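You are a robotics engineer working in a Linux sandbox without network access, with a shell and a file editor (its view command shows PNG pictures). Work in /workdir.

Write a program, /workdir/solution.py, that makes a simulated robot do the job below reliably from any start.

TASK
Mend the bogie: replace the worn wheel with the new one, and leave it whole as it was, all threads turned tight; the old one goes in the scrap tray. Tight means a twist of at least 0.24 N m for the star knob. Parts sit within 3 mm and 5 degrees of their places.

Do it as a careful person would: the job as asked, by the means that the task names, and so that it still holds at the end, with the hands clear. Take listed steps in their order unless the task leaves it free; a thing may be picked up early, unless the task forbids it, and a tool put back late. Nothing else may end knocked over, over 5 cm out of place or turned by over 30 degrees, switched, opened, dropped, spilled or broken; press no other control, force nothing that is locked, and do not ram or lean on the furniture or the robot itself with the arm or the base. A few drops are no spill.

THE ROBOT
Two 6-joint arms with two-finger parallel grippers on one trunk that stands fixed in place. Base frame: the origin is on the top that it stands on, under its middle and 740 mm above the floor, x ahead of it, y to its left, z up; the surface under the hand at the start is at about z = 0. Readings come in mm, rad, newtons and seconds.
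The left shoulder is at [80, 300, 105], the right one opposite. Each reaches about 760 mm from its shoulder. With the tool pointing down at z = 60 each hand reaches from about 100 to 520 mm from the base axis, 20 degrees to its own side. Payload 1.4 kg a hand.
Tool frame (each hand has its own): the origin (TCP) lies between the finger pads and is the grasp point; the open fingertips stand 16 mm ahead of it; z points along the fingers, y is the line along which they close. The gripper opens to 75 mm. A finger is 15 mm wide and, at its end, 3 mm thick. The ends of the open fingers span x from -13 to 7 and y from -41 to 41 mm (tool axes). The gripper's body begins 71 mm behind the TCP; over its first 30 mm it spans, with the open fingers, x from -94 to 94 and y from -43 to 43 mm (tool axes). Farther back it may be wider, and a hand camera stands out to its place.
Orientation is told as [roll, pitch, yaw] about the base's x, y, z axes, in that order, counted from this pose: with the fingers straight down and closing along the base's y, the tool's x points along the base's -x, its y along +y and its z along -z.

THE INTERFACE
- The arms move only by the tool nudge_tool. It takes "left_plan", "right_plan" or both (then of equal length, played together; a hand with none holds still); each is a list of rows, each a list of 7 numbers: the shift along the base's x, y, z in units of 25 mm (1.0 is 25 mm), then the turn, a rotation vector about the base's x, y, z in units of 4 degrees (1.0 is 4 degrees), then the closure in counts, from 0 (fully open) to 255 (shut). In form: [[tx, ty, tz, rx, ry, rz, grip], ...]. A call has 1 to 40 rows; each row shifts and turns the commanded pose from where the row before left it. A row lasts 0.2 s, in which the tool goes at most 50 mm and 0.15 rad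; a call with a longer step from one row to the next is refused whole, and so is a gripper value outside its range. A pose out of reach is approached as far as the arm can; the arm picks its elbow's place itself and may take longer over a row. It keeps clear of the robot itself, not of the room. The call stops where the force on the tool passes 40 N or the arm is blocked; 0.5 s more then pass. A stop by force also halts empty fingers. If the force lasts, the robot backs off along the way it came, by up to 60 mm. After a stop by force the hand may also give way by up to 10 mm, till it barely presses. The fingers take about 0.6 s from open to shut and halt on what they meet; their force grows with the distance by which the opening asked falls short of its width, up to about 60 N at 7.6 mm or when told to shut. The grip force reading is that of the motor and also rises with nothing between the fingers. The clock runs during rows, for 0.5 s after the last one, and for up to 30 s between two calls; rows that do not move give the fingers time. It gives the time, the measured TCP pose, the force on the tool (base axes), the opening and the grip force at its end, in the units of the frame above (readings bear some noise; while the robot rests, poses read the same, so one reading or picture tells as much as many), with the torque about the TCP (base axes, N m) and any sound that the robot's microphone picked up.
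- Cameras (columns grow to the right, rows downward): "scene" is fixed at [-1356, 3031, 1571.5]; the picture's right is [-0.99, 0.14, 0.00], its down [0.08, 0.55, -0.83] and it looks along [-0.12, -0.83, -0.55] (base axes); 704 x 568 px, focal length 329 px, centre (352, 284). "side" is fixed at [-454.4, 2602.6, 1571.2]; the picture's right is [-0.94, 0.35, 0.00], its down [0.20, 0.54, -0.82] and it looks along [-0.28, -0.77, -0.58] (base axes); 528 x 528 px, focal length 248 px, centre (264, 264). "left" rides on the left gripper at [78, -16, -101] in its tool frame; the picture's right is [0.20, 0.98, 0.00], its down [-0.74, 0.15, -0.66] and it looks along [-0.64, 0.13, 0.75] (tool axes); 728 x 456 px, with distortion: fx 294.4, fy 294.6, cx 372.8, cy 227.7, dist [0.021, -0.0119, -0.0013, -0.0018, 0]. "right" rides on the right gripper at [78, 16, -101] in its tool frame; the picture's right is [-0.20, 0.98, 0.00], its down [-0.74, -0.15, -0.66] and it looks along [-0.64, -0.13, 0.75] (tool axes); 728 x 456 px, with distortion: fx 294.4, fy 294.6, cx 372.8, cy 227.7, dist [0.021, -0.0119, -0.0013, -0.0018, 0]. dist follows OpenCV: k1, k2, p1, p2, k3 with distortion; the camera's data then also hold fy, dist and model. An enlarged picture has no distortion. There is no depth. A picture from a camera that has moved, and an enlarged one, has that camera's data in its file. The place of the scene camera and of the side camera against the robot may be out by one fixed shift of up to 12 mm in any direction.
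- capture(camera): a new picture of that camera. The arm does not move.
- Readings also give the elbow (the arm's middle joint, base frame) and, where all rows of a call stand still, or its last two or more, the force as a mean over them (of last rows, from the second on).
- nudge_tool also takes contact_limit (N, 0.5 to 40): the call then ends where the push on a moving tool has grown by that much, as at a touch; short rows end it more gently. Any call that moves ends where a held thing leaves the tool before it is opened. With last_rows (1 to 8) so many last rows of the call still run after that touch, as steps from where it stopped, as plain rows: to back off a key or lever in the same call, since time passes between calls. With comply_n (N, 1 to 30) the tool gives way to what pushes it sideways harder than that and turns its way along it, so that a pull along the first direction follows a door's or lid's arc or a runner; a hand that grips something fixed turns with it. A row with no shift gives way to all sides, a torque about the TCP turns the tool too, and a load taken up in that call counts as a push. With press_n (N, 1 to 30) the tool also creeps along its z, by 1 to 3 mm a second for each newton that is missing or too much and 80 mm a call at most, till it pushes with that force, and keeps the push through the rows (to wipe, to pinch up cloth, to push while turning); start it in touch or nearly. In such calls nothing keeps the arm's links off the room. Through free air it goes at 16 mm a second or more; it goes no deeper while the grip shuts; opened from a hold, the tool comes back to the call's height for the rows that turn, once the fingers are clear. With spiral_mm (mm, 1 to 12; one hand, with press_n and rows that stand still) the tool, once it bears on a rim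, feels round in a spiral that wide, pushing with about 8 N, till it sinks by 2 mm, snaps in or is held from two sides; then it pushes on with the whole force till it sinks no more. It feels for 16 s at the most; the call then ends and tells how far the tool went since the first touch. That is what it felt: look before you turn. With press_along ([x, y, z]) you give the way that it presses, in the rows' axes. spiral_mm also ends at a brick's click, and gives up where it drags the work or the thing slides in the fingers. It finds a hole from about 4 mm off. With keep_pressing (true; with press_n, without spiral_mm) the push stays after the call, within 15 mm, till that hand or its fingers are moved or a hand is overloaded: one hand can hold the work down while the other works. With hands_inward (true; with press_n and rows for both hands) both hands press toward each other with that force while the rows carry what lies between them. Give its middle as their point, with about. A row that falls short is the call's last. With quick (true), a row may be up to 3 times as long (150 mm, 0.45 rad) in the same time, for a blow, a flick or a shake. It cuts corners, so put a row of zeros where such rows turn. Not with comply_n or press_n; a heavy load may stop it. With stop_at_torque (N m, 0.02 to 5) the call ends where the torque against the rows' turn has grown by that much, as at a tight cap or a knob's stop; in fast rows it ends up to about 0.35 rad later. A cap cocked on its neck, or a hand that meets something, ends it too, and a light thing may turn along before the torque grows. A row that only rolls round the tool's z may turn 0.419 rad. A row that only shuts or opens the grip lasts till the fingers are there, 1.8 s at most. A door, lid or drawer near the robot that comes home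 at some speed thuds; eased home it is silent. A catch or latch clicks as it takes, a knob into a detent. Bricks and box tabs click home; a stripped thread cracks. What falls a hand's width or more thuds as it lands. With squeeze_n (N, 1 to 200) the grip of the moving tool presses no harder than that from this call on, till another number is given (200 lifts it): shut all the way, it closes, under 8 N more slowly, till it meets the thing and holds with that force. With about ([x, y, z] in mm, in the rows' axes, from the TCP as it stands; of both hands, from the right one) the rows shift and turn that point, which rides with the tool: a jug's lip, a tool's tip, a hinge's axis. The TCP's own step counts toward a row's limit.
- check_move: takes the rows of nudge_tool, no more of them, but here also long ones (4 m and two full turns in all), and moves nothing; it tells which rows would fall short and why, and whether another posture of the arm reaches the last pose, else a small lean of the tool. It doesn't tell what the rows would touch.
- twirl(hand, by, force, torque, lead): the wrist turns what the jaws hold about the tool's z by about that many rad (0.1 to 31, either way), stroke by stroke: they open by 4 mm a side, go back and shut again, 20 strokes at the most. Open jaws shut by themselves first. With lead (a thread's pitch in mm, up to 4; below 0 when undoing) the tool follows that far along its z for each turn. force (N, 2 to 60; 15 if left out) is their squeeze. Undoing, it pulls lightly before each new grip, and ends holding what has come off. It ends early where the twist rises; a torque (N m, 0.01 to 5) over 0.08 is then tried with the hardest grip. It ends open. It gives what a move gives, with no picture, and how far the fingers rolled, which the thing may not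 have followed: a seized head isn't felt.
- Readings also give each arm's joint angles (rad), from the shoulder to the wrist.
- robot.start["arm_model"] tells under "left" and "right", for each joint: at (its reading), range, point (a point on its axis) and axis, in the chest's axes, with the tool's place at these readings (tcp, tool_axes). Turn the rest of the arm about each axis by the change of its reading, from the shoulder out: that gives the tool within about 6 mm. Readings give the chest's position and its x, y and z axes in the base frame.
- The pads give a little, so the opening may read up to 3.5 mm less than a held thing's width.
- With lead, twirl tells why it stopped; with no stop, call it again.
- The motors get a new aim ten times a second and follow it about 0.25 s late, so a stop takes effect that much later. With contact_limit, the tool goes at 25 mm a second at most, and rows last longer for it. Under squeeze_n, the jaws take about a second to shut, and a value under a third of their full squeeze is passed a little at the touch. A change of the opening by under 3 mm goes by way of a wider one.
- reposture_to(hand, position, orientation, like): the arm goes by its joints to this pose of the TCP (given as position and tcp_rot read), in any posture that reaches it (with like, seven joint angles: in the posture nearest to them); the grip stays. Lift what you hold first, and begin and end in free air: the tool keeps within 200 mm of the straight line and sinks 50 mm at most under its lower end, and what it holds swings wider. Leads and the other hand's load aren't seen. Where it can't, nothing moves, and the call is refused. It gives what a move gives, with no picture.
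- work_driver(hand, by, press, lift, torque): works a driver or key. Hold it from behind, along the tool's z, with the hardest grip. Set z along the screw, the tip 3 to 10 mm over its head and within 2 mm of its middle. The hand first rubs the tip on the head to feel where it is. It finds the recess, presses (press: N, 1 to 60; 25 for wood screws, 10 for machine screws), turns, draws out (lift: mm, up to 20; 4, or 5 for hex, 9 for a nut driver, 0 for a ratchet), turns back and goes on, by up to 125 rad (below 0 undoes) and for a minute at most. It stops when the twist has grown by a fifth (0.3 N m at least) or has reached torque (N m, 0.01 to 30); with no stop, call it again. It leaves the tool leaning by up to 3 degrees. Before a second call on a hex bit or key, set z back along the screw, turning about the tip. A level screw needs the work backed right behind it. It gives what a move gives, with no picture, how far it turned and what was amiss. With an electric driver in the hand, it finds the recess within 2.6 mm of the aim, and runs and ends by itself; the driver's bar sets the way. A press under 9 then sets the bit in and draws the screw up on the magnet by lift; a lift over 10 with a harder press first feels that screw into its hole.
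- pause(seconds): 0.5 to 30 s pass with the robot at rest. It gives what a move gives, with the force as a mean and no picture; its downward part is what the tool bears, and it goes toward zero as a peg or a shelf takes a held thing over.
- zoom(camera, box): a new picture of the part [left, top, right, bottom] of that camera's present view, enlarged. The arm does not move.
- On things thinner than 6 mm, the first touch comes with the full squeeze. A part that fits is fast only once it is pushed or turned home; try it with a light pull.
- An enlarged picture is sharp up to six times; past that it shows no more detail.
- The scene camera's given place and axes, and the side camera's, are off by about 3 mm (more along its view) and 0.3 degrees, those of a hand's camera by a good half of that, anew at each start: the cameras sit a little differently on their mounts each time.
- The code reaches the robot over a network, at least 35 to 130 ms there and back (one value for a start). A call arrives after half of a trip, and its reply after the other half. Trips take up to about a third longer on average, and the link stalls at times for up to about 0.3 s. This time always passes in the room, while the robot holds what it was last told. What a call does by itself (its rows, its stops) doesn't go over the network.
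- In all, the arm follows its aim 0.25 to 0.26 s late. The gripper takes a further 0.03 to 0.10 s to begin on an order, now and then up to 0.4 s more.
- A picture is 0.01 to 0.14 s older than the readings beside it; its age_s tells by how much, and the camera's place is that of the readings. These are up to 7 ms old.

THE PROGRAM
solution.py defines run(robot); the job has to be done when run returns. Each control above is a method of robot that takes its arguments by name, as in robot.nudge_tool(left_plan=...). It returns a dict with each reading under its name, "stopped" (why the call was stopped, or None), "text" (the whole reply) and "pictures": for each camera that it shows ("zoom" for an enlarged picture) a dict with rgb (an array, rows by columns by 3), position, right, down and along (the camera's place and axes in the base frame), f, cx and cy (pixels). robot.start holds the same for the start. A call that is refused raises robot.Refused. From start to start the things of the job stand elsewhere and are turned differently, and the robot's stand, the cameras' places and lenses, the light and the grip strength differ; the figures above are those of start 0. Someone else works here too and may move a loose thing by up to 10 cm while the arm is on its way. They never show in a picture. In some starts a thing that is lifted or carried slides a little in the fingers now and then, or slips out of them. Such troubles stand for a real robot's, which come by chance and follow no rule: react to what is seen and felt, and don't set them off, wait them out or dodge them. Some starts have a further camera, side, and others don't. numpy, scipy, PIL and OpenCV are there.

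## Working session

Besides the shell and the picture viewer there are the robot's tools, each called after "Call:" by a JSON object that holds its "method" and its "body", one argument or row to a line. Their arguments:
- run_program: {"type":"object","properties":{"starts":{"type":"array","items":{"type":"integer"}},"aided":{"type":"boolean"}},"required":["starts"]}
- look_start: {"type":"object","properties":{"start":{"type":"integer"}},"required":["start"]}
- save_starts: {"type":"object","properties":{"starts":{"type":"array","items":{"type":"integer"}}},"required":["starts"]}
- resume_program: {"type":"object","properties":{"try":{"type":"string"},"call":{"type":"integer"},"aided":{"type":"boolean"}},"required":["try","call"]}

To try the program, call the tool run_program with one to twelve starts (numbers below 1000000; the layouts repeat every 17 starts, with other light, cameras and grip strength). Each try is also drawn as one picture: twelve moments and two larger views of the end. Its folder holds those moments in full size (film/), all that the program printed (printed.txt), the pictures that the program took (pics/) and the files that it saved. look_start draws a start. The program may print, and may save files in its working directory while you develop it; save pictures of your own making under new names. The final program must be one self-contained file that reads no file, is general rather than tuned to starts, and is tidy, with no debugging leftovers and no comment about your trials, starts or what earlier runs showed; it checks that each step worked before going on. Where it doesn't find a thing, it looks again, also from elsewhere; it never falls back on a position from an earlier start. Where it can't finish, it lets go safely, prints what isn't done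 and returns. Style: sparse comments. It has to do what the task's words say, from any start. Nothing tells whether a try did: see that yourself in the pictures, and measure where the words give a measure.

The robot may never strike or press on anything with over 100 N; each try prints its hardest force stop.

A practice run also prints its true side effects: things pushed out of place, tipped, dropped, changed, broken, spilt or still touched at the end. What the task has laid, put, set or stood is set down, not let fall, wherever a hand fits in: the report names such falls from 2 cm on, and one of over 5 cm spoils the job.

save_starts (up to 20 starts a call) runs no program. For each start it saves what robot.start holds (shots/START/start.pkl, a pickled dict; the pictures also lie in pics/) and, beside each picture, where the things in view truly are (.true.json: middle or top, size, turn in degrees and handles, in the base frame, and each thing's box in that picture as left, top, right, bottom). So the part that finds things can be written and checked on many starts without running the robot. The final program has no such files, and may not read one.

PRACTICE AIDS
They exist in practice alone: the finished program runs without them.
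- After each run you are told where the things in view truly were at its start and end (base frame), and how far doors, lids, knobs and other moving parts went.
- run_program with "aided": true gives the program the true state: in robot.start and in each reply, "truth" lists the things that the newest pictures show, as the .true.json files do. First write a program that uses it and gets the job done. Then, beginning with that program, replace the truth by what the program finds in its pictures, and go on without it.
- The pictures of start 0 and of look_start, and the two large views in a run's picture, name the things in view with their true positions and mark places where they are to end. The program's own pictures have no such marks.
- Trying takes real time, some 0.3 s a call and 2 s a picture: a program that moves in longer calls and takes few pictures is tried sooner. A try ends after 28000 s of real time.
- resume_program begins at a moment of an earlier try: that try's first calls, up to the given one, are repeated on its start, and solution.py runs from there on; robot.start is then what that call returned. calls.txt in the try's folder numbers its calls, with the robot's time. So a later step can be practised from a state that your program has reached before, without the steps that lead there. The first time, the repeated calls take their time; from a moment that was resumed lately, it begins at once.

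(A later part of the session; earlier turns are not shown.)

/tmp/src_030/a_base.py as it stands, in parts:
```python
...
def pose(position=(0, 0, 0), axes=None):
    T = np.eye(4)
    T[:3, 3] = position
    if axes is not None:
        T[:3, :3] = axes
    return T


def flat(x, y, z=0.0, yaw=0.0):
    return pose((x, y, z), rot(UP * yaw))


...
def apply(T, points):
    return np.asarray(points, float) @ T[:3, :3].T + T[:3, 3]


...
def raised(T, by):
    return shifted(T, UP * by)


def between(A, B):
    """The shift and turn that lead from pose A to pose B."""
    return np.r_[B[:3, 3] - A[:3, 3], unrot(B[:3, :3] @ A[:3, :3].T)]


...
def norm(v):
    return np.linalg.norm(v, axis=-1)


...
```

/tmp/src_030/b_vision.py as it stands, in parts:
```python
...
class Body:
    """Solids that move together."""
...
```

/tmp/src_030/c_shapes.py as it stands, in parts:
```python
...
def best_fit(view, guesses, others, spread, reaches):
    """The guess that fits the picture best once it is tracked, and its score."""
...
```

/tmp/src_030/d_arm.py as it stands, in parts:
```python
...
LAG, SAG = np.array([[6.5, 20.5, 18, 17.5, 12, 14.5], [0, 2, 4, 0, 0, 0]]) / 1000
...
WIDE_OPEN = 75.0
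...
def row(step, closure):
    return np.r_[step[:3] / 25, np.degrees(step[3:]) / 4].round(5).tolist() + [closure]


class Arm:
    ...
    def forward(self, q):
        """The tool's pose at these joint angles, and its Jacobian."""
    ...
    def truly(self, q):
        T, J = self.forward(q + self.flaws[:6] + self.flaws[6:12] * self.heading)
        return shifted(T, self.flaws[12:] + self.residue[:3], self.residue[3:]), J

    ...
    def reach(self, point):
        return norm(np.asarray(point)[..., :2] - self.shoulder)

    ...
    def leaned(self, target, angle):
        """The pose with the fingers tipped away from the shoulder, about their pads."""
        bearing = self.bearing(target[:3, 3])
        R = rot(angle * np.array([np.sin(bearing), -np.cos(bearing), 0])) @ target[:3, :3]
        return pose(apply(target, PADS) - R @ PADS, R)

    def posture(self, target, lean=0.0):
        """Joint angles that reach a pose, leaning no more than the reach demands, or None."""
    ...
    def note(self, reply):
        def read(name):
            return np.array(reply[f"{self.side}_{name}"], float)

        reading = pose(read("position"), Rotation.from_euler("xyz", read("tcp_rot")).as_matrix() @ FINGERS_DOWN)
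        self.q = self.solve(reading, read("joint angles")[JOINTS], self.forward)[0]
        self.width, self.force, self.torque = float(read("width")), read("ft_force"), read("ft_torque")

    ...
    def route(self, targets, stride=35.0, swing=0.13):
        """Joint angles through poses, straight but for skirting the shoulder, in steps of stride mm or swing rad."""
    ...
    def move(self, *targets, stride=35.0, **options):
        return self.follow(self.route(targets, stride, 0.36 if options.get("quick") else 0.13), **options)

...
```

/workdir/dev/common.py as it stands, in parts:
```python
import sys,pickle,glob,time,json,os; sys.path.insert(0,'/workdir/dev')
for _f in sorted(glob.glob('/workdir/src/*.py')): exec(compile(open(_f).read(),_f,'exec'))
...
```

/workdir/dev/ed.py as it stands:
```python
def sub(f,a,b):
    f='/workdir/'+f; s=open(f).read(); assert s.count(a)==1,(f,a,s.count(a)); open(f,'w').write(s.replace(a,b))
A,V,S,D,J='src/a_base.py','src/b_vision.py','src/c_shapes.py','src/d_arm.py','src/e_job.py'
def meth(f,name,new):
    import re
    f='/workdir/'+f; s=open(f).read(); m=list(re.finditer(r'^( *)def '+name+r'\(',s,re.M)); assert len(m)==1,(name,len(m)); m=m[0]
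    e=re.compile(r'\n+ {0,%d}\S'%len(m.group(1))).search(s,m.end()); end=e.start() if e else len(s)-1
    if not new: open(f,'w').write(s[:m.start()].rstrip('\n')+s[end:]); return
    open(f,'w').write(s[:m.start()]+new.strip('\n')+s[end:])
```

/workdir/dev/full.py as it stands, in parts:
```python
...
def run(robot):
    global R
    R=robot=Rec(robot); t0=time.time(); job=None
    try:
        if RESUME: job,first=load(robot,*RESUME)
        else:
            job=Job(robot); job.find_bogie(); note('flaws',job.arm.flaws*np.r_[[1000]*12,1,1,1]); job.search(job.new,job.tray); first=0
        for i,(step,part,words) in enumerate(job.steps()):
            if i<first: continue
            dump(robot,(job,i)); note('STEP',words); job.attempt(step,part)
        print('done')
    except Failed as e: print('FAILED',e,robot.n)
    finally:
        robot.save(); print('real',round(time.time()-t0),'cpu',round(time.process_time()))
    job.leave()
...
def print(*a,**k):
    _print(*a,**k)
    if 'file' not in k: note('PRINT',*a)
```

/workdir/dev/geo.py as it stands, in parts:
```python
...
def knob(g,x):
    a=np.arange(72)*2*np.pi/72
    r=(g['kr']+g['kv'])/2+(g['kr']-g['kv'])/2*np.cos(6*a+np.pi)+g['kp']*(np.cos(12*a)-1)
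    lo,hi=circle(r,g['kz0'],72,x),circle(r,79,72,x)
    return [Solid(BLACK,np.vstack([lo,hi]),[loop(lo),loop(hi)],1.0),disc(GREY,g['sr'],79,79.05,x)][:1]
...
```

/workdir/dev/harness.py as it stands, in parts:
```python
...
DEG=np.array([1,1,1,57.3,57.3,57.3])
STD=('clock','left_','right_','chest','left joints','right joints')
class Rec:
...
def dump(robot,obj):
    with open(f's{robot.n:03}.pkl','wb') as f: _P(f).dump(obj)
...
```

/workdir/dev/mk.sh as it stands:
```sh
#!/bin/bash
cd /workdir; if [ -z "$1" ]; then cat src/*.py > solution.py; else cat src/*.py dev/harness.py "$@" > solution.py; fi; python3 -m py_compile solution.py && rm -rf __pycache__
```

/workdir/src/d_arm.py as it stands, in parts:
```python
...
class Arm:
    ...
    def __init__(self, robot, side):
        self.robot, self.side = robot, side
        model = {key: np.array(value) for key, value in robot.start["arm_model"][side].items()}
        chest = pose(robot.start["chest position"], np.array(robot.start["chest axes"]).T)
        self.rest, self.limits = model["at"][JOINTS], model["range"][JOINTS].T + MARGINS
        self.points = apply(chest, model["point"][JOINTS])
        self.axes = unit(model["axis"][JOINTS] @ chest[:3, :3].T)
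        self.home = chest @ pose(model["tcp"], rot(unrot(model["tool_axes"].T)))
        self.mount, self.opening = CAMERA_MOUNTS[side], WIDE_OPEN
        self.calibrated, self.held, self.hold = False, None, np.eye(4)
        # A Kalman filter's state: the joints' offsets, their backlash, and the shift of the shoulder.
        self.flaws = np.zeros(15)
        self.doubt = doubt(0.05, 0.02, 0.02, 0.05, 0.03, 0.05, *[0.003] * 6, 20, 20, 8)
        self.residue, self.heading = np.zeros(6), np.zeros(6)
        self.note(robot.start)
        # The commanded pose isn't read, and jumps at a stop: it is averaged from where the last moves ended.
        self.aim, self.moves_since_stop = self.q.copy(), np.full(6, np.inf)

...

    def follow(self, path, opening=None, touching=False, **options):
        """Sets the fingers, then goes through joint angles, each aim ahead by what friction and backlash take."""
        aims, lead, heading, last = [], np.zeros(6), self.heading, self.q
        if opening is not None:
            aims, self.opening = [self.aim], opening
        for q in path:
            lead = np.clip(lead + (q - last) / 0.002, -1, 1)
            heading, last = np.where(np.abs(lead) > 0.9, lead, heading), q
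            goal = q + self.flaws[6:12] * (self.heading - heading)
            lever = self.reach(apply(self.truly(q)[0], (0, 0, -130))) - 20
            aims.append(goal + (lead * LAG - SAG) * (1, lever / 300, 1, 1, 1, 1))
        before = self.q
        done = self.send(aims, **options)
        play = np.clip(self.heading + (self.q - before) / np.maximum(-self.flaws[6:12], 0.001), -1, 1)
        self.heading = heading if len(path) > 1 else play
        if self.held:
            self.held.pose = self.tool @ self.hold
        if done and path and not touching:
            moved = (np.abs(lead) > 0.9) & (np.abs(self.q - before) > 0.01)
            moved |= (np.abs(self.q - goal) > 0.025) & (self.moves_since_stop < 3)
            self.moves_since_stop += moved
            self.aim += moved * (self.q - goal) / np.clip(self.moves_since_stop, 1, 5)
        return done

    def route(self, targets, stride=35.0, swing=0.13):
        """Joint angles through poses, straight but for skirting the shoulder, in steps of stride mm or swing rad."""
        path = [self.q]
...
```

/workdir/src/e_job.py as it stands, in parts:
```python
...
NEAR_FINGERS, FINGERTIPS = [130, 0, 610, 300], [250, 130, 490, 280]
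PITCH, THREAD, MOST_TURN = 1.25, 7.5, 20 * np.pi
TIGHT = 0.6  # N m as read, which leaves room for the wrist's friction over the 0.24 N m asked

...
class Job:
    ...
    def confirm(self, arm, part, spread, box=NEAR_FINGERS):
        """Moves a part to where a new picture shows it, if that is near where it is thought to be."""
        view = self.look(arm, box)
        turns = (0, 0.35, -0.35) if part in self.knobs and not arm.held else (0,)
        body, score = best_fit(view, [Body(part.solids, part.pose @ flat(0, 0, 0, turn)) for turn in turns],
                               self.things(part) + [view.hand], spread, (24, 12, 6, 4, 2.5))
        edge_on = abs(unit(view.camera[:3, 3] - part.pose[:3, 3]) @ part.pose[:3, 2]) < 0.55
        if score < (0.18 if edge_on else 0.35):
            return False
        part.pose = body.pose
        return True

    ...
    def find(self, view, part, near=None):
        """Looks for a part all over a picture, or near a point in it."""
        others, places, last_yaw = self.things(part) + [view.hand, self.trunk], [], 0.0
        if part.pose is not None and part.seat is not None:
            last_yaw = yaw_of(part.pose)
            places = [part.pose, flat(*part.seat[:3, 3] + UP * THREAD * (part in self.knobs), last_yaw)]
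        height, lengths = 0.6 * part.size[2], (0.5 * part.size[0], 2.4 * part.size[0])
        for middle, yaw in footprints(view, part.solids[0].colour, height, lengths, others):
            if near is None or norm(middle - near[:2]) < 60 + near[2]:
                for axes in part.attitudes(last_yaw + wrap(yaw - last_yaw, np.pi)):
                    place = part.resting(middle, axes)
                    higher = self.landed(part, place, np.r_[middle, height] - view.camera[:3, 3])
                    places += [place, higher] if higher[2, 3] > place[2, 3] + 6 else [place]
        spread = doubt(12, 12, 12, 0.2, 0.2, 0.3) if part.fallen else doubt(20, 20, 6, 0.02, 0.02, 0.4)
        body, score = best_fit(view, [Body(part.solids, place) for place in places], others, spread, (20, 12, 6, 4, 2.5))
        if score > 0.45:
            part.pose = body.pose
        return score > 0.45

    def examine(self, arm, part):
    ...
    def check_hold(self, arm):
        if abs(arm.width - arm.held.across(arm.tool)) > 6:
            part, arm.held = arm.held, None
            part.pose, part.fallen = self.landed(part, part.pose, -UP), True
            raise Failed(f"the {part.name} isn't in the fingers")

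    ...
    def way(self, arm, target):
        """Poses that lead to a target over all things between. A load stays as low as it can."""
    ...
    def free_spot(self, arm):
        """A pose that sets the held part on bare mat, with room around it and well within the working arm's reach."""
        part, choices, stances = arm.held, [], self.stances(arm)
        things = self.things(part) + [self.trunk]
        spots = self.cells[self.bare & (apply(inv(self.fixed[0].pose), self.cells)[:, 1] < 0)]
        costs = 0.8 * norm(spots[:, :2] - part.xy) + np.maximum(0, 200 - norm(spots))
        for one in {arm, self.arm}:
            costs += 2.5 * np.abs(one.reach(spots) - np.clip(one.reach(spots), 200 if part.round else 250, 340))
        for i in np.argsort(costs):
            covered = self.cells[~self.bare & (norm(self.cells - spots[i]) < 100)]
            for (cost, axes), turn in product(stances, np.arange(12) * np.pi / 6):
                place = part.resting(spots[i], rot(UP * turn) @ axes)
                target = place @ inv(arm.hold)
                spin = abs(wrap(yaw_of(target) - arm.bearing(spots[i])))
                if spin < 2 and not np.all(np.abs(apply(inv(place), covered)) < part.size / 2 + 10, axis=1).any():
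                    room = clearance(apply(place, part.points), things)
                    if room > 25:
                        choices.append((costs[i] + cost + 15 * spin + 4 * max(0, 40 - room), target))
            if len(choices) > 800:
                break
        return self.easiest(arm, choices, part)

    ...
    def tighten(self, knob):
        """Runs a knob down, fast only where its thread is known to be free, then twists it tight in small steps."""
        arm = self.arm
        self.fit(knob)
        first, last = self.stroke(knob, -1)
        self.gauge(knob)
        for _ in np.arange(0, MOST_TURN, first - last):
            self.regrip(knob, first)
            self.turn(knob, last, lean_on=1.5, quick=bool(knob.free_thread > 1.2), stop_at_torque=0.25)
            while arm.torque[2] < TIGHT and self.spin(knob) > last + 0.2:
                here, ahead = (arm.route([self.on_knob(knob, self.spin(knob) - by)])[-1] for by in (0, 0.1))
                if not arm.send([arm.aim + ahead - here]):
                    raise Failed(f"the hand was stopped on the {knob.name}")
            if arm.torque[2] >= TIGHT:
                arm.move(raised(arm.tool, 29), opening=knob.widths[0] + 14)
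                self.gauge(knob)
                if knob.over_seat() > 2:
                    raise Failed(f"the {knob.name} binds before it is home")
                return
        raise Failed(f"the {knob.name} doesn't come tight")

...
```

```bash
cd /workdir && python3 - <<'E'
import sys; sys.path.insert(0,'dev')
from ed import *
meth(D,'send','''
    def send(self, aims, opening=None, **options):
        """Plays joint aims as rows, with a new opening from the second on. Tells whether all of them ran."""
        rows, last = [], self.forward(self.aim)[0]
        for q in aims:
            T = self.forward(q)[0]
            step, last = between(last, T), T
            parts = int(max(norm(step[:3]) / 48, norm(step[3:]) / (0.44 if options.get("quick") else 0.145))) + 1
            rows += [row(step / parts, round(255 * (1 - self.opening / WIDE_OPEN)))] * parts
            self.opening = self.opening if opening is None else opening
        self.aim = aims[-1].copy()
        for first in range(0, len(rows), 40):
            reply = self.robot.nudge_tool(**{f"{self.side}_plan": rows[first:first + 40]}, **options)
            self.note(reply)
            if reply["stopped"] or "out of reach" in reply["text"] or "would meet" in reply["text"]:
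                self.aim, self.moves_since_stop = self.q.copy(), np.zeros(6)
                return False
        return True

    def ahead(self, q, lead):
        """The aim at which the joints come to rest at q, after moving in these directions."""
        lever = self.reach(apply(self.truly(q)[0], (0, 0, -130))) - 20
        return q + (lead * LAG - SAG) * (1, lever / 300, 1, 1, 1, 1)
''')
meth(D,'follow','''
    def follow(self, path, opening=None, touching=False, **options):
        """Goes through joint angles. Before that, the fingers take a new opening while the arm is slack."""
        aims = [] if opening is None else [self.ahead(self.q, 0)] * 2
        lead, heading, before = np.zeros(6), self.heading, self.q
        for last, q in zip([before] + path, path):
            lead = np.clip(lead + (q - last) / 0.002, -1, 1)
            heading = np.where(np.abs(lead) > 0.9, lead, heading)
            goal = q + self.flaws[6:12] * (self.heading - heading)
            aims.append(self.ahead(goal, lead))
        done = self.send(aims, opening, **options)
        play = np.clip(self.heading + (self.q - before) / np.maximum(-self.flaws[6:12], 0.001), -1, 1)
        self.heading = heading if len(path) > 1 else play
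        if self.held:
            self.held.pose = self.tool @ self.hold
        if done and not touching:
            self.learn(np.abs(lead) > 0.9, np.abs(self.q - before), self.q - goal)
        return done

    def learn(self, driven, moved, miss):
        """The commanded pose isn't read, and jumps at a stop: it is averaged from where the last moves ended."""
        telling = driven & (moved > 0.01) | (np.abs(miss) > 0.025) & (self.moves_since_stop < 3)
        stuck = driven & ~telling & (moved < 0.5 * np.abs(miss))
        self.moves_since_stop += telling
        self.aim += telling * miss / np.clip(self.moves_since_stop, 1, 5) + stuck * np.clip(miss / 2, -0.003, 0.003)
''')
sub(D,"        # The commanded pose isn't read, and jumps at a stop: it is averaged from where the last moves ended.\n","")
sub(J,"""            costs += 2.5 * np.abs(one.reach(spots) - np.clip(one.reach(spots), 200 if part.round else 250, 340))
""","""            reach = one.reach(spots)
            costs += 2.5 * np.abs(reach - np.clip(reach, 200 if part.round else 250, 340)) + 20 * np.maximum(0, 185 - reach)
""")
sub(J,"""        if score > 0.45:
            part.pose = body.pose
        return score > 0.45
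""","""        if body and part in self.knobs:
            lobes = [Body(part.solids, body.pose @ flat(0, 0, 0, turn)) for turn in LOBE_TURNS]
            body, score = best_fit(view, lobes, others, spread, (5, 4, 2.5))
        if score > 0.45:
            part.pose = body.pose
        return score > 0.45
""")
sub(J,"turns = (0, 0.35, -0.35) if part","turns = LOBE_TURNS if part")
sub(J,"PITCH, THREAD, MOST_TURN = 1.25, 7.5, 20 * np.pi\n","PITCH, THREAD, MOST_TURN, LOBE_TURNS = 1.25, 7.5, 20 * np.pi, (0, 0.35, -0.35)\n")
E
grep -n "follow(\[\]\|\.follow(\|\.send(" src/*.py
```

```text
src/d_arm.py:166:        done = self.send(aims, opening, **options)
src/d_arm.py:208:        return self.follow(self.route(targets, stride, 0.36 if options.get("quick") else 0.13), **options)
src/d_arm.py:231:                self.follow([self.q + self.by_wrist(PADS, *miss[:2], turn[2])])
src/e_job.py:360:        arm.follow([arm.q], opening=0, touching=True)
src/e_job.py:500:                if not arm.send([arm.aim + ahead - here]):
src/e_job.py:566:                arm.follow([arm.q + arm.by_wrist(point, *miss)])
src/e_job.py:583:            arm.follow([arm.dipped(arm.hold[:3, 3], part.pose[2, 3] - rim[2, 3] + 7.5)], touching=True)
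src/e_job.py:587:            arm.follow([hover])
```

```bash
cd /workdir && python3 - <<'E'
import sys; sys.path.insert(0,'dev')
from ed import *
sub(J,"""                arm.move(raised(arm.tool, 29), opening=knob.widths[0] + 14)
""","""                # The fingers open under the twist, so that nothing turns the knob back.
                arm.send([arm.aim] * 2, opening=knob.widths[0] + 14)
                arm.move(raised(arm.tool, 29))
""")
E
cat > dev/drop.py <<'E'

# drop things on purpose during carries, to practise the recovery
_rng=np.random.default_rng(int(os.getcwd().split('start')[-1])); _DROPS=set(_rng.choice(9,3,replace=False)); _cnt=[0]
_travel=Job.travel
def _tr(s,arm,target):
    if arm.held and norm(between(arm.tool,target)[:2])>40:
        _cnt[0]+=1
        if _cnt[0]-1 in _DROPS:
            path=arm.route(s.way(arm,target)); k=int(_rng.uniform(0.1,0.95)*len(path))
            orig=arm.robot
            class X:
                def nudge_tool(_,**kw):
                    key=arm.side+'_plan'; rows=[list(r) for r in kw[key]]
                    if len(rows)<40: rows[-1][6]=rows[-2][6]=round(255*(1-(arm.width+8)/75))
                    return orig.nudge_tool(**{**kw,key:rows})
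            tilt=_rng.uniform(0,0.9)*(_rng.random()<0.6)
            path=path[:k+1]
            if tilt:
                q=arm.posture(arm.leaned(raised(arm.truly(path[-1])[0],10+30*tilt*(arm.held is s.guard)),tilt))
                if q is not None: path+=[path[-1]+(q-path[-1])*u for u in np.linspace(0.1,1,10)]
            if len(path)>4: arm.follow(path[:-3]); path=path[-3:]
            arm.robot=X(); arm.follow(path+[path[-1]]*(len(path)<2)); arm.robot=orig
            arm.follow([arm.q],opening=0,touching=True)
            print('DROPPED',arm.held.name,R.n,arm.held.pose[:3,3].round(),round(tilt,2))
            dump(R,(s,CUR['step']))
            s.check_hold(arm)
    return _travel(s,arm,target)
Job.travel=_tr
E
python3 - <<'E'
import sys; sys.path.insert(0,'/workdir/dev')
from ed import *
sub('dev/full.py',"dump(robot,(job,i)); note","CUR['step']=i; dump(robot,(job,i)); note")
E
dev/mk.sh dev/full.py dev/drop.py
```

```text
(no output)
```

Call:
{"method": "run_program", "body": {
  "starts": [47,42,44,48,52,53,54,58],
  "aided": true
}}

```text
start 47: the program ran to its end; ended at 512 s after 239 calls; force stops 0; side effects: shuttle wheel is still touched; picture: runs/031_start47/film.png
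truly, at the start (base frame, mm): leaflet middle [494.0, 202.0, 133.0], turned -83.0 degrees; scrap tray middle [209.0, 430.0, 18.0], turned -90.0 degrees
truly, at the end (base frame, mm): wheel middle [-77.0, 126.0, 19.0], turned 133.0 degrees; wheel guard middle [174.0, -57.0, 13.0], turned -149.0 degrees; star knob middle [144.0, 92.0, 9.0], turned -26.0 degrees; scrap tray middle [209.0, 430.0, 18.0], turned -90.0 degrees
DROPPED right knob 64 [213.  98. 104.] 0.87
Trying again: the right knob isn't in the fingers.
DROPPED new wheel 160 [176.  27.  58.] 0.77
Trying again: the new wheel isn't in the fingers.
DROPPED new wheel 182 [168.  11.  77.] 0.0
Trying again: the new wheel isn't in the fingers.
Trying again: a place is out of the arm's reach.
Trying again: a place is out of the arm's reach.
Trying again: a place is out of the arm's reach.
FAILED a place is out of the arm's reach 239
real 720 cpu 103
While clearing the left hand: a place is out of the arm's reach.
While clearing the left hand: a place is out of the arm's reach.
While clearing the left hand: a place is out of the arm's reach.

start 42: the program ran to its end; ended at 812 s after 323 calls; force stops 0; side effects: none; picture: runs/031_start42/film.png
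truly, at the start (base frame, mm): wheel middle [394.0, 169.0, 38.0], turned -135.0 degrees; wheel guard middle [360.0, 135.0, 65.0], turned -135.0 degrees; star knob middle [394.0, 169.0, 70.0], turned -135.0 degrees; scrap tray top [558.0, 333.0, 4.0], turned -135.0 degrees; scrap tray middle [558.0, 333.0, 18.0], turned -135.0 degrees; leaflet middle [638.0, 0.0, 133.0], turned -147.0 degrees
truly, at the end (base frame, mm): wheel middle [394.0, 169.0, 38.0], turned -135.0 degrees; wheel middle [-29.0, -116.0, 26.0], turned -150.0 degrees; wheel guard middle [214.0, 119.0, 13.0], turned -104.0 degrees; star knob middle [349.0, 240.0, 9.0], turned -68.0 degrees; star knob middle [297.0, 159.0, 9.0], turned -30.0 degrees; scrap tray middle [558.0, 333.0, 18.0], turned -135.0 degrees
DROPPED right knob 46 [289. 178.  42.] 0.0
Trying again: the right knob isn't in the fingers.
Trying again: the right hand can't get to where the right knob is or has to go.
DROPPED new wheel 246 [327.  90. 106.] 0.71
Trying again: the new wheel isn't in the fingers.
FAILED the new wheel isn't to be found 321
real 1082 cpu 197

start 44: the program ran to its end; ended at 667 s after 289 calls; force stops 0; side effects: none; picture: runs/031_start44/film.png
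truly, at the start (base frame, mm): wheel middle [259.0, 198.0, 38.0], turned -90.0 degrees; wheel middle [156.0, -10.0, 13.0], turned -108.0 degrees; wheel guard middle [259.0, 150.0, 65.0], turned -90.0 degrees; star knob middle [259.0, 198.0, 70.0], turned -90.0 degrees; star knob middle [259.0, 102.0, 70.0], turned -90.0 degrees; worn wheel middle [259.0, 102.0, 38.0], turned -90.0 degrees; scrap tray top [259.0, 430.0, 4.0], turned -90.0 degrees; scrap tray middle [259.0, 430.0, 18.0], turned -90.0 degrees; leaflet middle [518.0, 18.0, 133.0], turned -89.0 degrees
truly, at the end (base frame, mm): wheel middle [259.0, 198.0, 38.0], turned -90.0 degrees; wheel middle [259.0, 102.0, 38.0], turned -64.0 degrees; wheel guard middle [259.0, 150.0, 65.0], turned -90.0 degrees; star knob middle [97.0, 247.0, 9.0], turned -3.0 degrees; star knob middle [177.0, 108.0, 9.0], turned -101.0 degrees; worn wheel middle [258.0, 435.0, 17.0], turned -29.0 degrees; scrap tray top [259.0, 430.0, 4.0], turned -90.0 degrees; scrap tray middle [259.0, 430.0, 18.0], turned -90.0 degrees
DROPPED right knob 52 [180. 104.  23.] 0.0
Trying again: the right knob isn't in the fingers.
DROPPED new wheel 130 [189.  11.  40.] 0.0
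Trying again: the new wheel isn't in the fingers.
  [188] left : row 2 (row 2: the arm would meet the robot's body; short by 1.0 mm and 0.07 rad)
DROPPED left knob 189 [254. 187. 103.] 0.86
Trying again: the left knob isn't in the fingers.
  [230] the right forearm leant on something, up to 10 N
  [241] the right forearm leant on something, up to 7 N
Trying again: the right hand can't get to where the left knob is or has to go.
Trying again: the left hand can't get to where the left knob is or has to go.
Trying again: the left hand can't get to where the left knob is or has to go.
Trying again: the left hand can't get to where the left knob is or has to go.
FAILED the left hand can't get to where the left knob is or has to go 287
real 897 cpu 128

start 48: the program ran to its end; ended at 504 s after 255 calls; force stops 1, the hardest at 40 N; side effects: none; picture: runs/031_start48/film.png
truly, at the start (base frame, mm): wheel middle [309.0, 298.0, 38.0], turned -90.0 degrees; wheel guard middle [309.0, 250.0, 65.0], turned -90.0 degrees; star knob middle [309.0, 298.0, 70.0], turned -90.0 degrees; leaflet middle [577.0, 147.0, 133.0], turned -74.0 degrees; scrap tray middle [309.0, 530.0, 18.0], turned -90.0 degrees
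truly, at the end (base frame, mm): wheel middle [309.0, 298.0, 38.0], turned -90.0 degrees; wheel guard middle [191.0, 98.0, 13.0], turned -90.0 degrees; star knob middle [225.0, 326.0, 9.0], turned -18.0 degrees; star knob middle [264.0, 152.0, 9.0], turned -37.0 degrees; worn wheel middle [220.0, 414.0, 13.0], turned 134.0 degrees; scrap tray top [310.0, 537.0, 4.0], turned -90.0 degrees; scrap tray middle [310.0, 537.0, 18.0], turned -90.0 degrees
 so far: 1, the hardest at 40 N
  [200] stops so far: 1, the hardest at 40 N
  [201] stops so far: 1, the hardest at 40 N
  [202] stops so far: 1, the hardest at 40 N
  [203] stops so far: 1, the hardest at 40 N
  [204] stops so far: 1, the hardest at 40 N
  [205] stops so far: 1, the hardest at 40 N
  [206] stops so far: 1, the hardest at 40 N
  [207] stops so far: 1, the hardest at 40 N
  [208] stops so far: 1, the hardest at 40 N
  [209] stops so far: 1, the hardest at 40 N
  [210] stops so far: 1, the hardest at 40 N
  [211] stops so far: 1, the hardest at 40 N
  [212] stops so far: 1, the hardest at 40 N
  [213] stops so far: 1, the hardest at 40 N
  [214] stops so far: 1, the hardest at 40 N
  [215] stops so far: 1, the hardest at 40 N
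  [216] stops so far: 1, the hardest at 40 N
  [217] stops so far: 1, the hardest at 40 N
Trying again: the fingers don't get round the worn wheel.
  [218] stops so far: 1, the hardest at 40 N
  [221] stops so far: 1, the hardest at 40 N
  [224] stops so far: 1, the hardest at 40 N
  [225] stops so far: 1, the hardest at 40 N
  [226] stops so far: 1, the hardest at 40 N
  [227] stops so far: 1, the hardest at 40 N
  [228] stops so far: 1, the hardest at 40 N
  [229] stops so far: 1, the hardest at 40 N
  [230] stops so far: 1, the hardest at 40 N
  [231] stops so far: 1, the hardest at 40 N
  [232] stops so far: 1, the hardest at 40 N
  [233] stops so far: 1, the hardest at 40 N
  [234] stops so far: 1, the hardest at 40 N
  [235] stops so far: 1, the hardest at 40 N
  [236] stops so far: 1, the hardest at 40 N
  [237] stops so far: 1, the hardest at 40 N
  [238] stops so far: 1, the hardest at 40 N
  [239] stops so far: 1, the hardest at 40 N
  [240] stops so far: 1, the hardest at 40 N
  [241] stops so far: 1, the hardest at 40 N
  [242] stops so far: 1, the hardest at 40 N
  [243] stops so far: 1, the hardest at 40 N
  [244] stops so far: 1, the hardest at 40 N
  [245] stops so far: 1, the hardest at 40 N
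  [246] stops so far: 1, the hardest at 40 N
  [247] stops so far: 1, the hardest at 40 N
  [248] stops so far: 1, the hardest at 40 N
  [249] stops so far: 1, the hardest at 40 N
  [250] stops so far: 1, the hardest at 40 N
  [251] stops so far: 1, the hardest at 40 N
  [252] stops so far: 1, the hardest at 40 N
  [253] stops so far: 1, the hardest at 40 N
FAILED the fingers don't get round the worn wheel 253
real 585 cpu 57
  [254] stops so far: 1, the hardest at 40 N
  [255] stops so far: 1, the hardest at 40 N

start 52: the program ran to its end; ended at 1222 s after 837 calls; force stops 0; side effects: scrap tray was pushed out of place; picture: runs/031_start52/film.png
truly, at the start (base frame, mm): leaflet middle [498.0, 206.0, 133.0], turned -106.0 degrees; scrap tray middle [259.0, 530.0, 18.0], turned -90.0 degrees
truly, at the end (base frame, mm): wheel middle [259.0, 299.0, 38.0], turned -89.0 degrees; wheel middle [259.0, 202.0, 38.0], turned -167.0 degrees; wheel guard middle [259.0, 250.0, 65.0], turned -91.0 degrees; star knob middle [259.0, 298.0, 70.0], turned -143.0 degrees; star knob middle [259.0, 202.0, 70.0], turned -110.0 degrees; scrap tray top [196.0, 611.0, 4.0], turned -68.0 degrees; scrap tray middle [196.0, 611.0, 18.0], turned -68.0 degrees; leaflet middle [498.0, 206.0, 133.0], turned -106.0 degrees
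DROPPED guard 94 [258. 229.  90.] 0.0
Trying again: the guard isn't in the fingers.
DROPPED worn wheel 125 [264. 375.  74.] 0.01
Trying again: the worn wheel isn't in the fingers.
Trying again: the fingers don't get round the worn wheel.
DROPPED worn wheel 165 [266. 246. 117.] 0.81
Trying again: the worn wheel isn't in the fingers.
Trying again: a place is out of the arm's reach.
  [192] right : row 18 (row 18: the arm would meet the other arm; short by 13.0 mm and 0.017 rad)
Trying again: the arm was stopped on its way.
  [585] stopped in row 17 (left hand): the held thing left the tool
Trying again: the fingers have lost the right knob.
  [823] stopped in row 17 (left hand): the held thing left the tool
Trying again: the fingers have lost the left knob.
done
real 1793 cpu 120

start 53: the program ran to its end; ended at 512 s after 223 calls; force stops 0; side effects: none; picture: runs/031_start53/film.png
truly, at the start (base frame, mm): wheel middle [448.0, 91.0, 38.0], turned 180.0 degrees; wheel middle [25.0, 109.0, 13.0], turned -112.0 degrees; wheel guard middle [400.0, 91.0, 65.0], turned -180.0 degrees; star knob middle [448.0, 91.0, 70.0], turned -180.0 degrees; worn wheel middle [352.0, 91.0, 38.0], turned 180.0 degrees; leaflet middle [427.0, -123.0, 133.0], turned -171.0 degrees; scrap tray middle [680.0, 91.0, 18.0], turned -180.0 degrees
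truly, at the end (base frame, mm): wheel middle [448.0, 91.0, 38.0], turned -180.0 degrees; wheel middle [352.0, 91.0, 38.0], turned -139.0 degrees; wheel guard middle [374.0, 163.0, 13.0], turned 146.0 degrees; star knob middle [386.0, 242.0, 9.0], turned 152.0 degrees; star knob middle [352.0, 239.0, 9.0], turned -27.0 degrees; worn wheel middle [685.0, 90.0, 17.0], turned -163.0 degrees; scrap tray top [684.0, 90.0, 4.0], turned 180.0 degrees; leaflet middle [427.0, -123.0, 133.0], turned -171.0 degrees
DROPPED right knob 56 [350. 180.  41.] 0.0
Trying again: the right knob isn't in the fingers.
DROPPED guard 188 [407.  88.  93.] 0.0
Trying again: the guard isn't in the fingers.
Trying again: the left hand can't get to where the guard is or has to go.
Trying again: the guard isn't in the fingers.
Trying again: the left hand can't get to where the guard is or has to go.
Trying again: the guard isn't in the fingers.
FAILED the left hand can't get to where the guard is or has to go 221
real 681 cpu 93

start 54: the program ran to its end; ended at 550 s after 243 calls; force stops 0; side effects: none; picture: runs/031_start54/film.png
truly, at the start (base frame, mm): scrap tray top [309.0, 430.0, 4.0], turned -90.0 degrees; scrap tray middle [309.0, 430.0, 18.0], turned -90.0 degrees; leaflet middle [579.0, 105.0, 133.0], turned -83.0 degrees
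truly, at the end (base frame, mm): wheel middle [310.0, 198.0, 38.0], turned -88.0 degrees; wheel middle [309.0, 102.0, 38.0], turned -22.0 degrees; wheel guard middle [309.0, 151.0, 65.0], turned -90.0 degrees; star knob middle [265.0, 183.0, 9.0], turned -59.0 degrees; star knob middle [241.0, 99.0, 9.0], turned 1.0 degrees; worn wheel middle [309.0, 431.0, 17.0], turned -42.0 degrees; scrap tray middle [309.0, 430.0, 18.0], turned -90.0 degrees; leaflet middle [579.0, 105.0, 133.0], turned -83.0 degrees
DROPPED left knob 79 [263. 194.  71.] 0.08
Trying again: the left knob isn't in the fingers.
Trying again: the right hand can't get to where the left knob is or has to go.
DROPPED guard 120 [241.  30.  61.] 0.0
Trying again: the guard isn't in the fingers.
Trying again: the right hand can't get to where the guard is or has to go.
Trying again: the right hand can't get to where the left knob is or has to go.
Trying again: a place is out of the arm's reach.
Trying again: a place is out of the arm's reach.
Trying again: a place is out of the arm's reach.
Trying again: a place is out of the arm's reach.
FAILED a place is out of the arm's reach 242
real 716 cpu 95
While clearing the right hand: a place is out of the arm's reach.
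While clearing the right hand: a place is out of the arm's reach.
While clearing the right hand: a place is out of the arm's reach.

start 58: the program ran to its end; ended at 376 s after 142 calls; force stops 0; side effects: none; picture: runs/031_start58/film.png
truly, at the start (base frame, mm): wheel middle [323.0, -197.0, 13.0], turned -62.0 degrees; wheel guard middle [309.0, 150.0, 65.0], turned -90.0 degrees; scrap tray top [309.0, 430.0, 4.0], turned -90.0 degrees; leaflet middle [516.0, 141.0, 133.0], turned -90.0 degrees; scrap tray middle [309.0, 430.0, 18.0], turned -90.0 degrees
truly, at the end (base frame, mm): wheel middle [309.0, 198.0, 38.0], turned -90.0 degrees; wheel middle [323.0, -197.0, 13.0], turned -62.0 degrees; wheel guard middle [217.0, 132.0, 11.0], turned -34.0 degrees; star knob middle [230.0, 189.0, 9.0], turned 175.0 degrees; star knob middle [117.0, 93.0, 9.0], turned 79.0 degrees; worn wheel middle [309.0, 102.0, 38.0], turned -94.0 degrees; scrap tray middle [309.0, 430.0, 18.0], turned -90.0 degrees; leaflet middle [516.0, 141.0, 133.0], turned -90.0 degrees
DROPPED guard 89 [272.  76. 130.] 0.76
Trying again: the guard isn't in the fingers.
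Trying again: the right hand can't get to where the guard is or has to go.
Trying again: the left hand can't get to where the guard is or has to go.
Trying again: the right hand can't get to where the guard is or has to go.
Trying again: the left hand can't get to where the guard is or has to go.
FAILED the right hand can't get to where the guard is or has to go 140
real 464 cpu 50
```

```bash
cd /workdir; sed -i "s/^STD=('clock',/STD=('stops so far','clock',/" dev/harness.py; grep -v "stops so far" runs/031_start48/trace.txt | awk '$1>=100 && $1<=220' | cut -c1-200 | head -70
```

```text
102 look l True 0.82 [-0.   0.2 -0.1  0.1  0.1 -0.2]
102   confirm worn wheel True (0.7, 0.84, 1) [307.9 205.1  88.1] yaw -89.9 tilt 1.7 [([308.0, 203.0, 101.0], -90.0, 1)]
106 PRINT DROPPED worn wheel 106 [320. 440.  60.] 0.0
106 PRINT Trying again: the worn wheel isn't in the fingers.
108 look l True 0.75 [-0.4  0.3  0.6 -0.2  0.   0.3]
108   find worn wheel False (0.31, 0.82, 16) [319.6 439.9   0.1] yaw -46.4 tilt 0.4 [] 33
110 look l True 0.94 [ 0.5  0.1 -0.4  0.1 -0.1  0. ]
110   find worn wheel True (0.54, 0.73, 16) [249.1 422.1  25.1] yaw 61.0 tilt 179.4 [([243.0, 416.0, 13.0], 108.0, 0)] 36
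113 look l True 0.76 [-0.5 -0.2  0.7 -0.2 -0.  -0. ]
113   find worn wheel True (0.69, 0.88, 16) [248.6 421.2  26.6] yaw 62.5 tilt 179.0 [([243.0, 416.0, 13.0], 108.0, 0)] 39
116 look l True 0.54 [-0.3  0.9 -0.9  0.2  0.1  0.1]
116   confirm worn wheel True (0.72, 0.89, 1) [249.6 421.2  25.9] yaw 62.4 tilt 178.3 [([243.0, 416.0, 13.0], 108.0, 0)]
121 look l True 0.51 [-0.2 -1.6 -1.   0.   0.1 -0.3]
121   confirm worn wheel True (0.53, 0.87, 1) [248.3 419.4  49.8] yaw 61.8 tilt 178.7 [([241.0, 414.0, 37.0], 108.0, 1)]
125 PRINT DROPPED worn wheel 125 [226. 437.  92.] 0.09
125 PRINT Trying again: the worn wheel isn't in the fingers.
127 look l True 0.73 [ 0.2  0.3  0.5 -0.1 -0.1  0.1]
127   find worn wheel True (0.69, 0.89, 30) [225.2 419.3   1.5] yaw 82.2 tilt 1.3 [([220.0, 414.0, 13.0], 134.0, 0)] 46
130 look l True 0.84 [ 0.3  1.2  0.8 -0.1 -0.2  0.3]
130   find worn wheel True (0.66, 0.85, 16) [225.1 420.1  26.7] yaw -102.1 tilt 179.2 [([220.0, 414.0, 13.0], 134.0, 0)] 49
133 look l False 0.42 [-0.2 -0.7 -0.5  0.1  0.2 -0.2]
133   confirm worn wheel True (0.68, 0.87, 1) [225.5 419.4  26.3] yaw -102.7 tilt 178.7 [([220.0, 414.0, 13.0], 134.0, 0)]
138   settle True 1 [ 0.3 -2.1 -0.7 -0.7 -0.1  0.1]
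143   settle False 4 [-0.2 -0.5  5.8 -0.  -0.3  0.1]
146   settle True 2 [-0.2 -0.1 -3.3 -0.1  0.5  0.1]
151   settle False 4 [-0.8 -2.4  6.8 -0.7 -0.5  0. ]
156   settle False 4 [ 0.9  0.2 -4.3  0.5  0.7 -0.5]
157 PRINT Trying again: the fingers don't get round the worn wheel.
159 look l True 0.8 [-0.   0.4  0.4  0.1 -0.3 -0. ]
159   find worn wheel True (0.73, 0.96, 3) [225.4 419.7  25.9] yaw -102.3 tilt 178.8 [([220.0, 414.0, 13.0], 134.0, 0)] 51
162 look l False 0.44 [-0.  -0.2 -0.3 -0.   0.2  0. ]
162   confirm worn wheel True (0.67, 0.86, 1) [225.6 419.6  26.2] yaw -102.8 tilt 178.4 [([220.0, 414.0, 13.0], 134.0, 0)]
167   settle True 2 [-0.2 -0.2 -0.4 -0.1 -0.2  0.1]
172   settle False 4 [-2.2  0.2  5.1  0.8  0.8 -0.1]
177   settle False 4 [-0.  -0.4 -2.8 -0.2 -0.1  0. ]
182   settle False 4 [-3.5  0.6  5.3  1.1  1.1 -0.4]
187   settle False 4 [-3.6  0.  -4.4 -0.5  1.2  0.1]
188 PRINT Trying again: the fingers don't get round the worn wheel.
190 look l False 0.0 [0. 0. 0. 0. 0. 0.]
190   find worn wheel True (0.72, 0.95, 3) [224.7 419.9  25.9] yaw -103.9 tilt 178.5 [([220.0, 414.0, 13.0], 134.0, 0)] 53
193 look l True 0.56 [ 0.   0.8 -0.4  0.1  0.   0.1]
193   confirm worn wheel True (0.69, 0.89, 1) [225.6 420.3  25.7] yaw -103.5 tilt 178.6 [([220.0, 414.0, 13.0], 134.0, 0)]
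197   settle True 1 [-0.8  0.5 -2.9  0.5  0.  -0.3]
202   settle False 4 [-0.3 -0.2  5.2 -0.  -0.3  0. ]
206   settle True 3 [ 0.9  0.2 -3.   0.1  0.2 -0.5]
211   settle False 4 [ 0.9 -2.   6.6 -0.8 -0.8  0.1]
216   settle False 4 [-0.9  0.8 -4.6  0.2  0.6 -0.1]
217 PRINT Trying again: the fingers don't get round the worn wheel.
219 look l True 0.78 [ 0.  -0.8  0.8 -0.1 -0.2 -0.1]
219   find worn wheel True (0.72, 0.97, 3) [225.2 419.7  26.1] yaw -102.9 tilt 178.6 [([220.0, 414.0, 13.0], 134.0, 0)] 55
```

```bash
cd /workdir && awk '$1>=185' runs/031_start53/trace.txt | cut -c1-200; echo; awk '$1>=88' runs/031_start58/trace.txt | cut -c1-200 | head -20
```

```text
188 PRINT DROPPED guard 188 [407.  88.  93.] 0.0
188 PRINT Trying again: the guard isn't in the fingers.
190 look l True 0.8 [ 1.2 -0.   0.1  0.  -0.3  0.2]
190   find guard False (0.23, 0.65, 26) [406.9  87.7  67. ] yaw -179.5 tilt 2.8 [] 63
192 look l True 0.71 [-0.6 -0.5 -0.2 -0.1  0.2 -0.2]
192   find guard True (0.81, 0.95, 59) [376.  162.4  25.3] yaw -33.3 tilt 179.4 [([374.0, 163.0, 13.0], 146.0, 180)] 69
195 look l True 0.91 [ 0.3 -0.1  0.4 -0.1 -0.   0. ]
195   find guard True (0.82, 1.0, 23) [375.6 162.4  26.5] yaw 146.8 tilt 177.2 [([374.0, 163.0, 13.0], 146.0, 180)] 72
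195 PRINT Trying again: the left hand can't get to where the guard is or has to go.
197 look l True 0.85 [ 0.8  0.4  0.   0.  -0.1  0.2]
197   find guard True (0.82, 1.0, 7) [376.9 162.   14.4] yaw 146.8 tilt 0.3 [([374.0, 163.0, 13.0], 146.0, 180)] 74
200 look l True 0.55 [-1.2  0.6 -0.1  0.  -0.2 -0.1]
200   confirm guard True (0.83, 0.88, 1) [375.9 162.1  15.5] yaw 146.9 tilt 0.5 [([374.0, 163.0, 13.0], 146.0, 180)]
203 PRINT Trying again: the guard isn't in the fingers.
205 look l True 0.89 [ 0.2 -0.1  0.2 -0.  -0.1 -0.1]
205   find guard True (0.96, 0.99, 47) [376.1 162.5  25.9] yaw -33.2 tilt 179.3 [([374.0, 163.0, 13.0], 146.0, 180)] 80
208 look l True 0.89 [ 0.6 -1.  -0.3 -0.1  0.3 -0.1]
208   find guard True (0.81, 1.0, 23) [376.  162.2  26.2] yaw 146.9 tilt 177.2 [([374.0, 163.0, 13.0], 146.0, 180)] 83
208 PRINT Trying again: the left hand can't get to where the guard is or has to go.
210 look l True 0.85 [ 0.2  0.8  0.3  0.1 -0.   0.2]
210   find guard True (0.82, 1.0, 7) [377.3 161.8  13.7] yaw 146.8 tilt 0.2 [([374.0, 163.0, 13.0], 146.0, 180)] 84
213 look l True 0.52 [-0.9  0.4 -0.3  0.  -0.4 -0. ]
213   confirm guard True (0.83, 0.88, 1) [376.  162.2  15.5] yaw 146.9 tilt 0.5 [([374.0, 163.0, 13.0], 146.0, 180)]
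216 PRINT Trying again: the guard isn't in the fingers.
218 look l True 0.88 [-0.3 -0.4  0.3 -0.1  0.1 -0.2]
218   find guard True (0.95, 0.99, 35) [376.1 162.7  25.9] yaw -33.2 tilt 179.3 [([374.0, 163.0, 13.0], 146.0, 180)] 89
221 look l True 0.9 [ 0.7 -0.7 -0.2 -0.1  0.3 -0. ]
221   find guard True (0.82, 1.0, 25) [375.3 162.5  26.1] yaw -33.2 tilt 177.0 [([374.0, 163.0, 13.0], 146.0, 180)] 93
221 PRINT FAILED the left hand can't get to where the guard is or has to go 221
221 PRINT real 681 cpu 93

89 PRINT DROPPED guard 89 [272.  76. 130.] 0.76
89 PRINT Trying again: the guard isn't in the fingers.
91 look l False 0.08 [-0.6 -0.3  0.7 -0.1  0.  -0.2]
91   find guard False (0.0, 0.0, 14) [272.2  76.3  59.7] yaw -140.6 tilt 43.3 [] 21
93 look l True 0.85 [-0.4 -0.9  0.1  0.   0.1 -0. ]
93   find guard False (0.22, 0.51, 37) [272.2  76.3  59.7] yaw -140.6 tilt 43.3 [] 25
95 look l True 0.91 [-0.6  0.5  0.7 -0.2 -0.  -0. ]
95   find guard False (0.0, 0.0, 2) [272.2  76.3  59.7] yaw -140.6 tilt 43.3 [] 26
97 look l True 0.9 [-0.6  0.9 -0.   0.5  0.  -0. ]
97   find guard True (0.47, 0.63, 37) [234.4 112.   24.9] yaw 143.1 tilt 19.8 [([217.0, 132.0, 11.0], -34.0, 111)] 30
100 look l True 0.9 [-0.3 -0.3 -1.  -0.1  0.   0. ]
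100   find guard False (0.3, 0.52, 25) [234.4 112.   24.9] yaw 143.1 tilt 19.8 [([217.0, 132.0, 11.0], -34.0, 111)] 35
103 look l True 0.83 [ 0.2 -0.1  0.4 -0.2  0.  -0.1]
103   find guard True (0.98, 0.99, 14) [204.1 122.   16.8] yaw -36.8 tilt 109.6 [([217.0, 132.0, 11.0], -34.0, 111)] 38
109 look r True 0.81 [-8.3 -7.5  1.9 -2.6  0.9 -3.4]
111 look r True 0.86 [-1.3  0.8 -3.  -0.3 -0.1  0.6]
113 look r True 0.74 [-0.1  0.3  0.2  0.2 -0.1 -0.3]
113 PRINT Trying again: the right hand can't get to where the guard is or has to go.
115 look l True 0.65 [ 2.8  1.3  2.1 -0.3 -0.6  0.5]
115   find guard False (0.0, 0.0, 3) [204.1 122.   16.8] yaw -36.8 tilt 109.6 [([217.0, 132.0, 11.0], -34.0, 111)] 41
```

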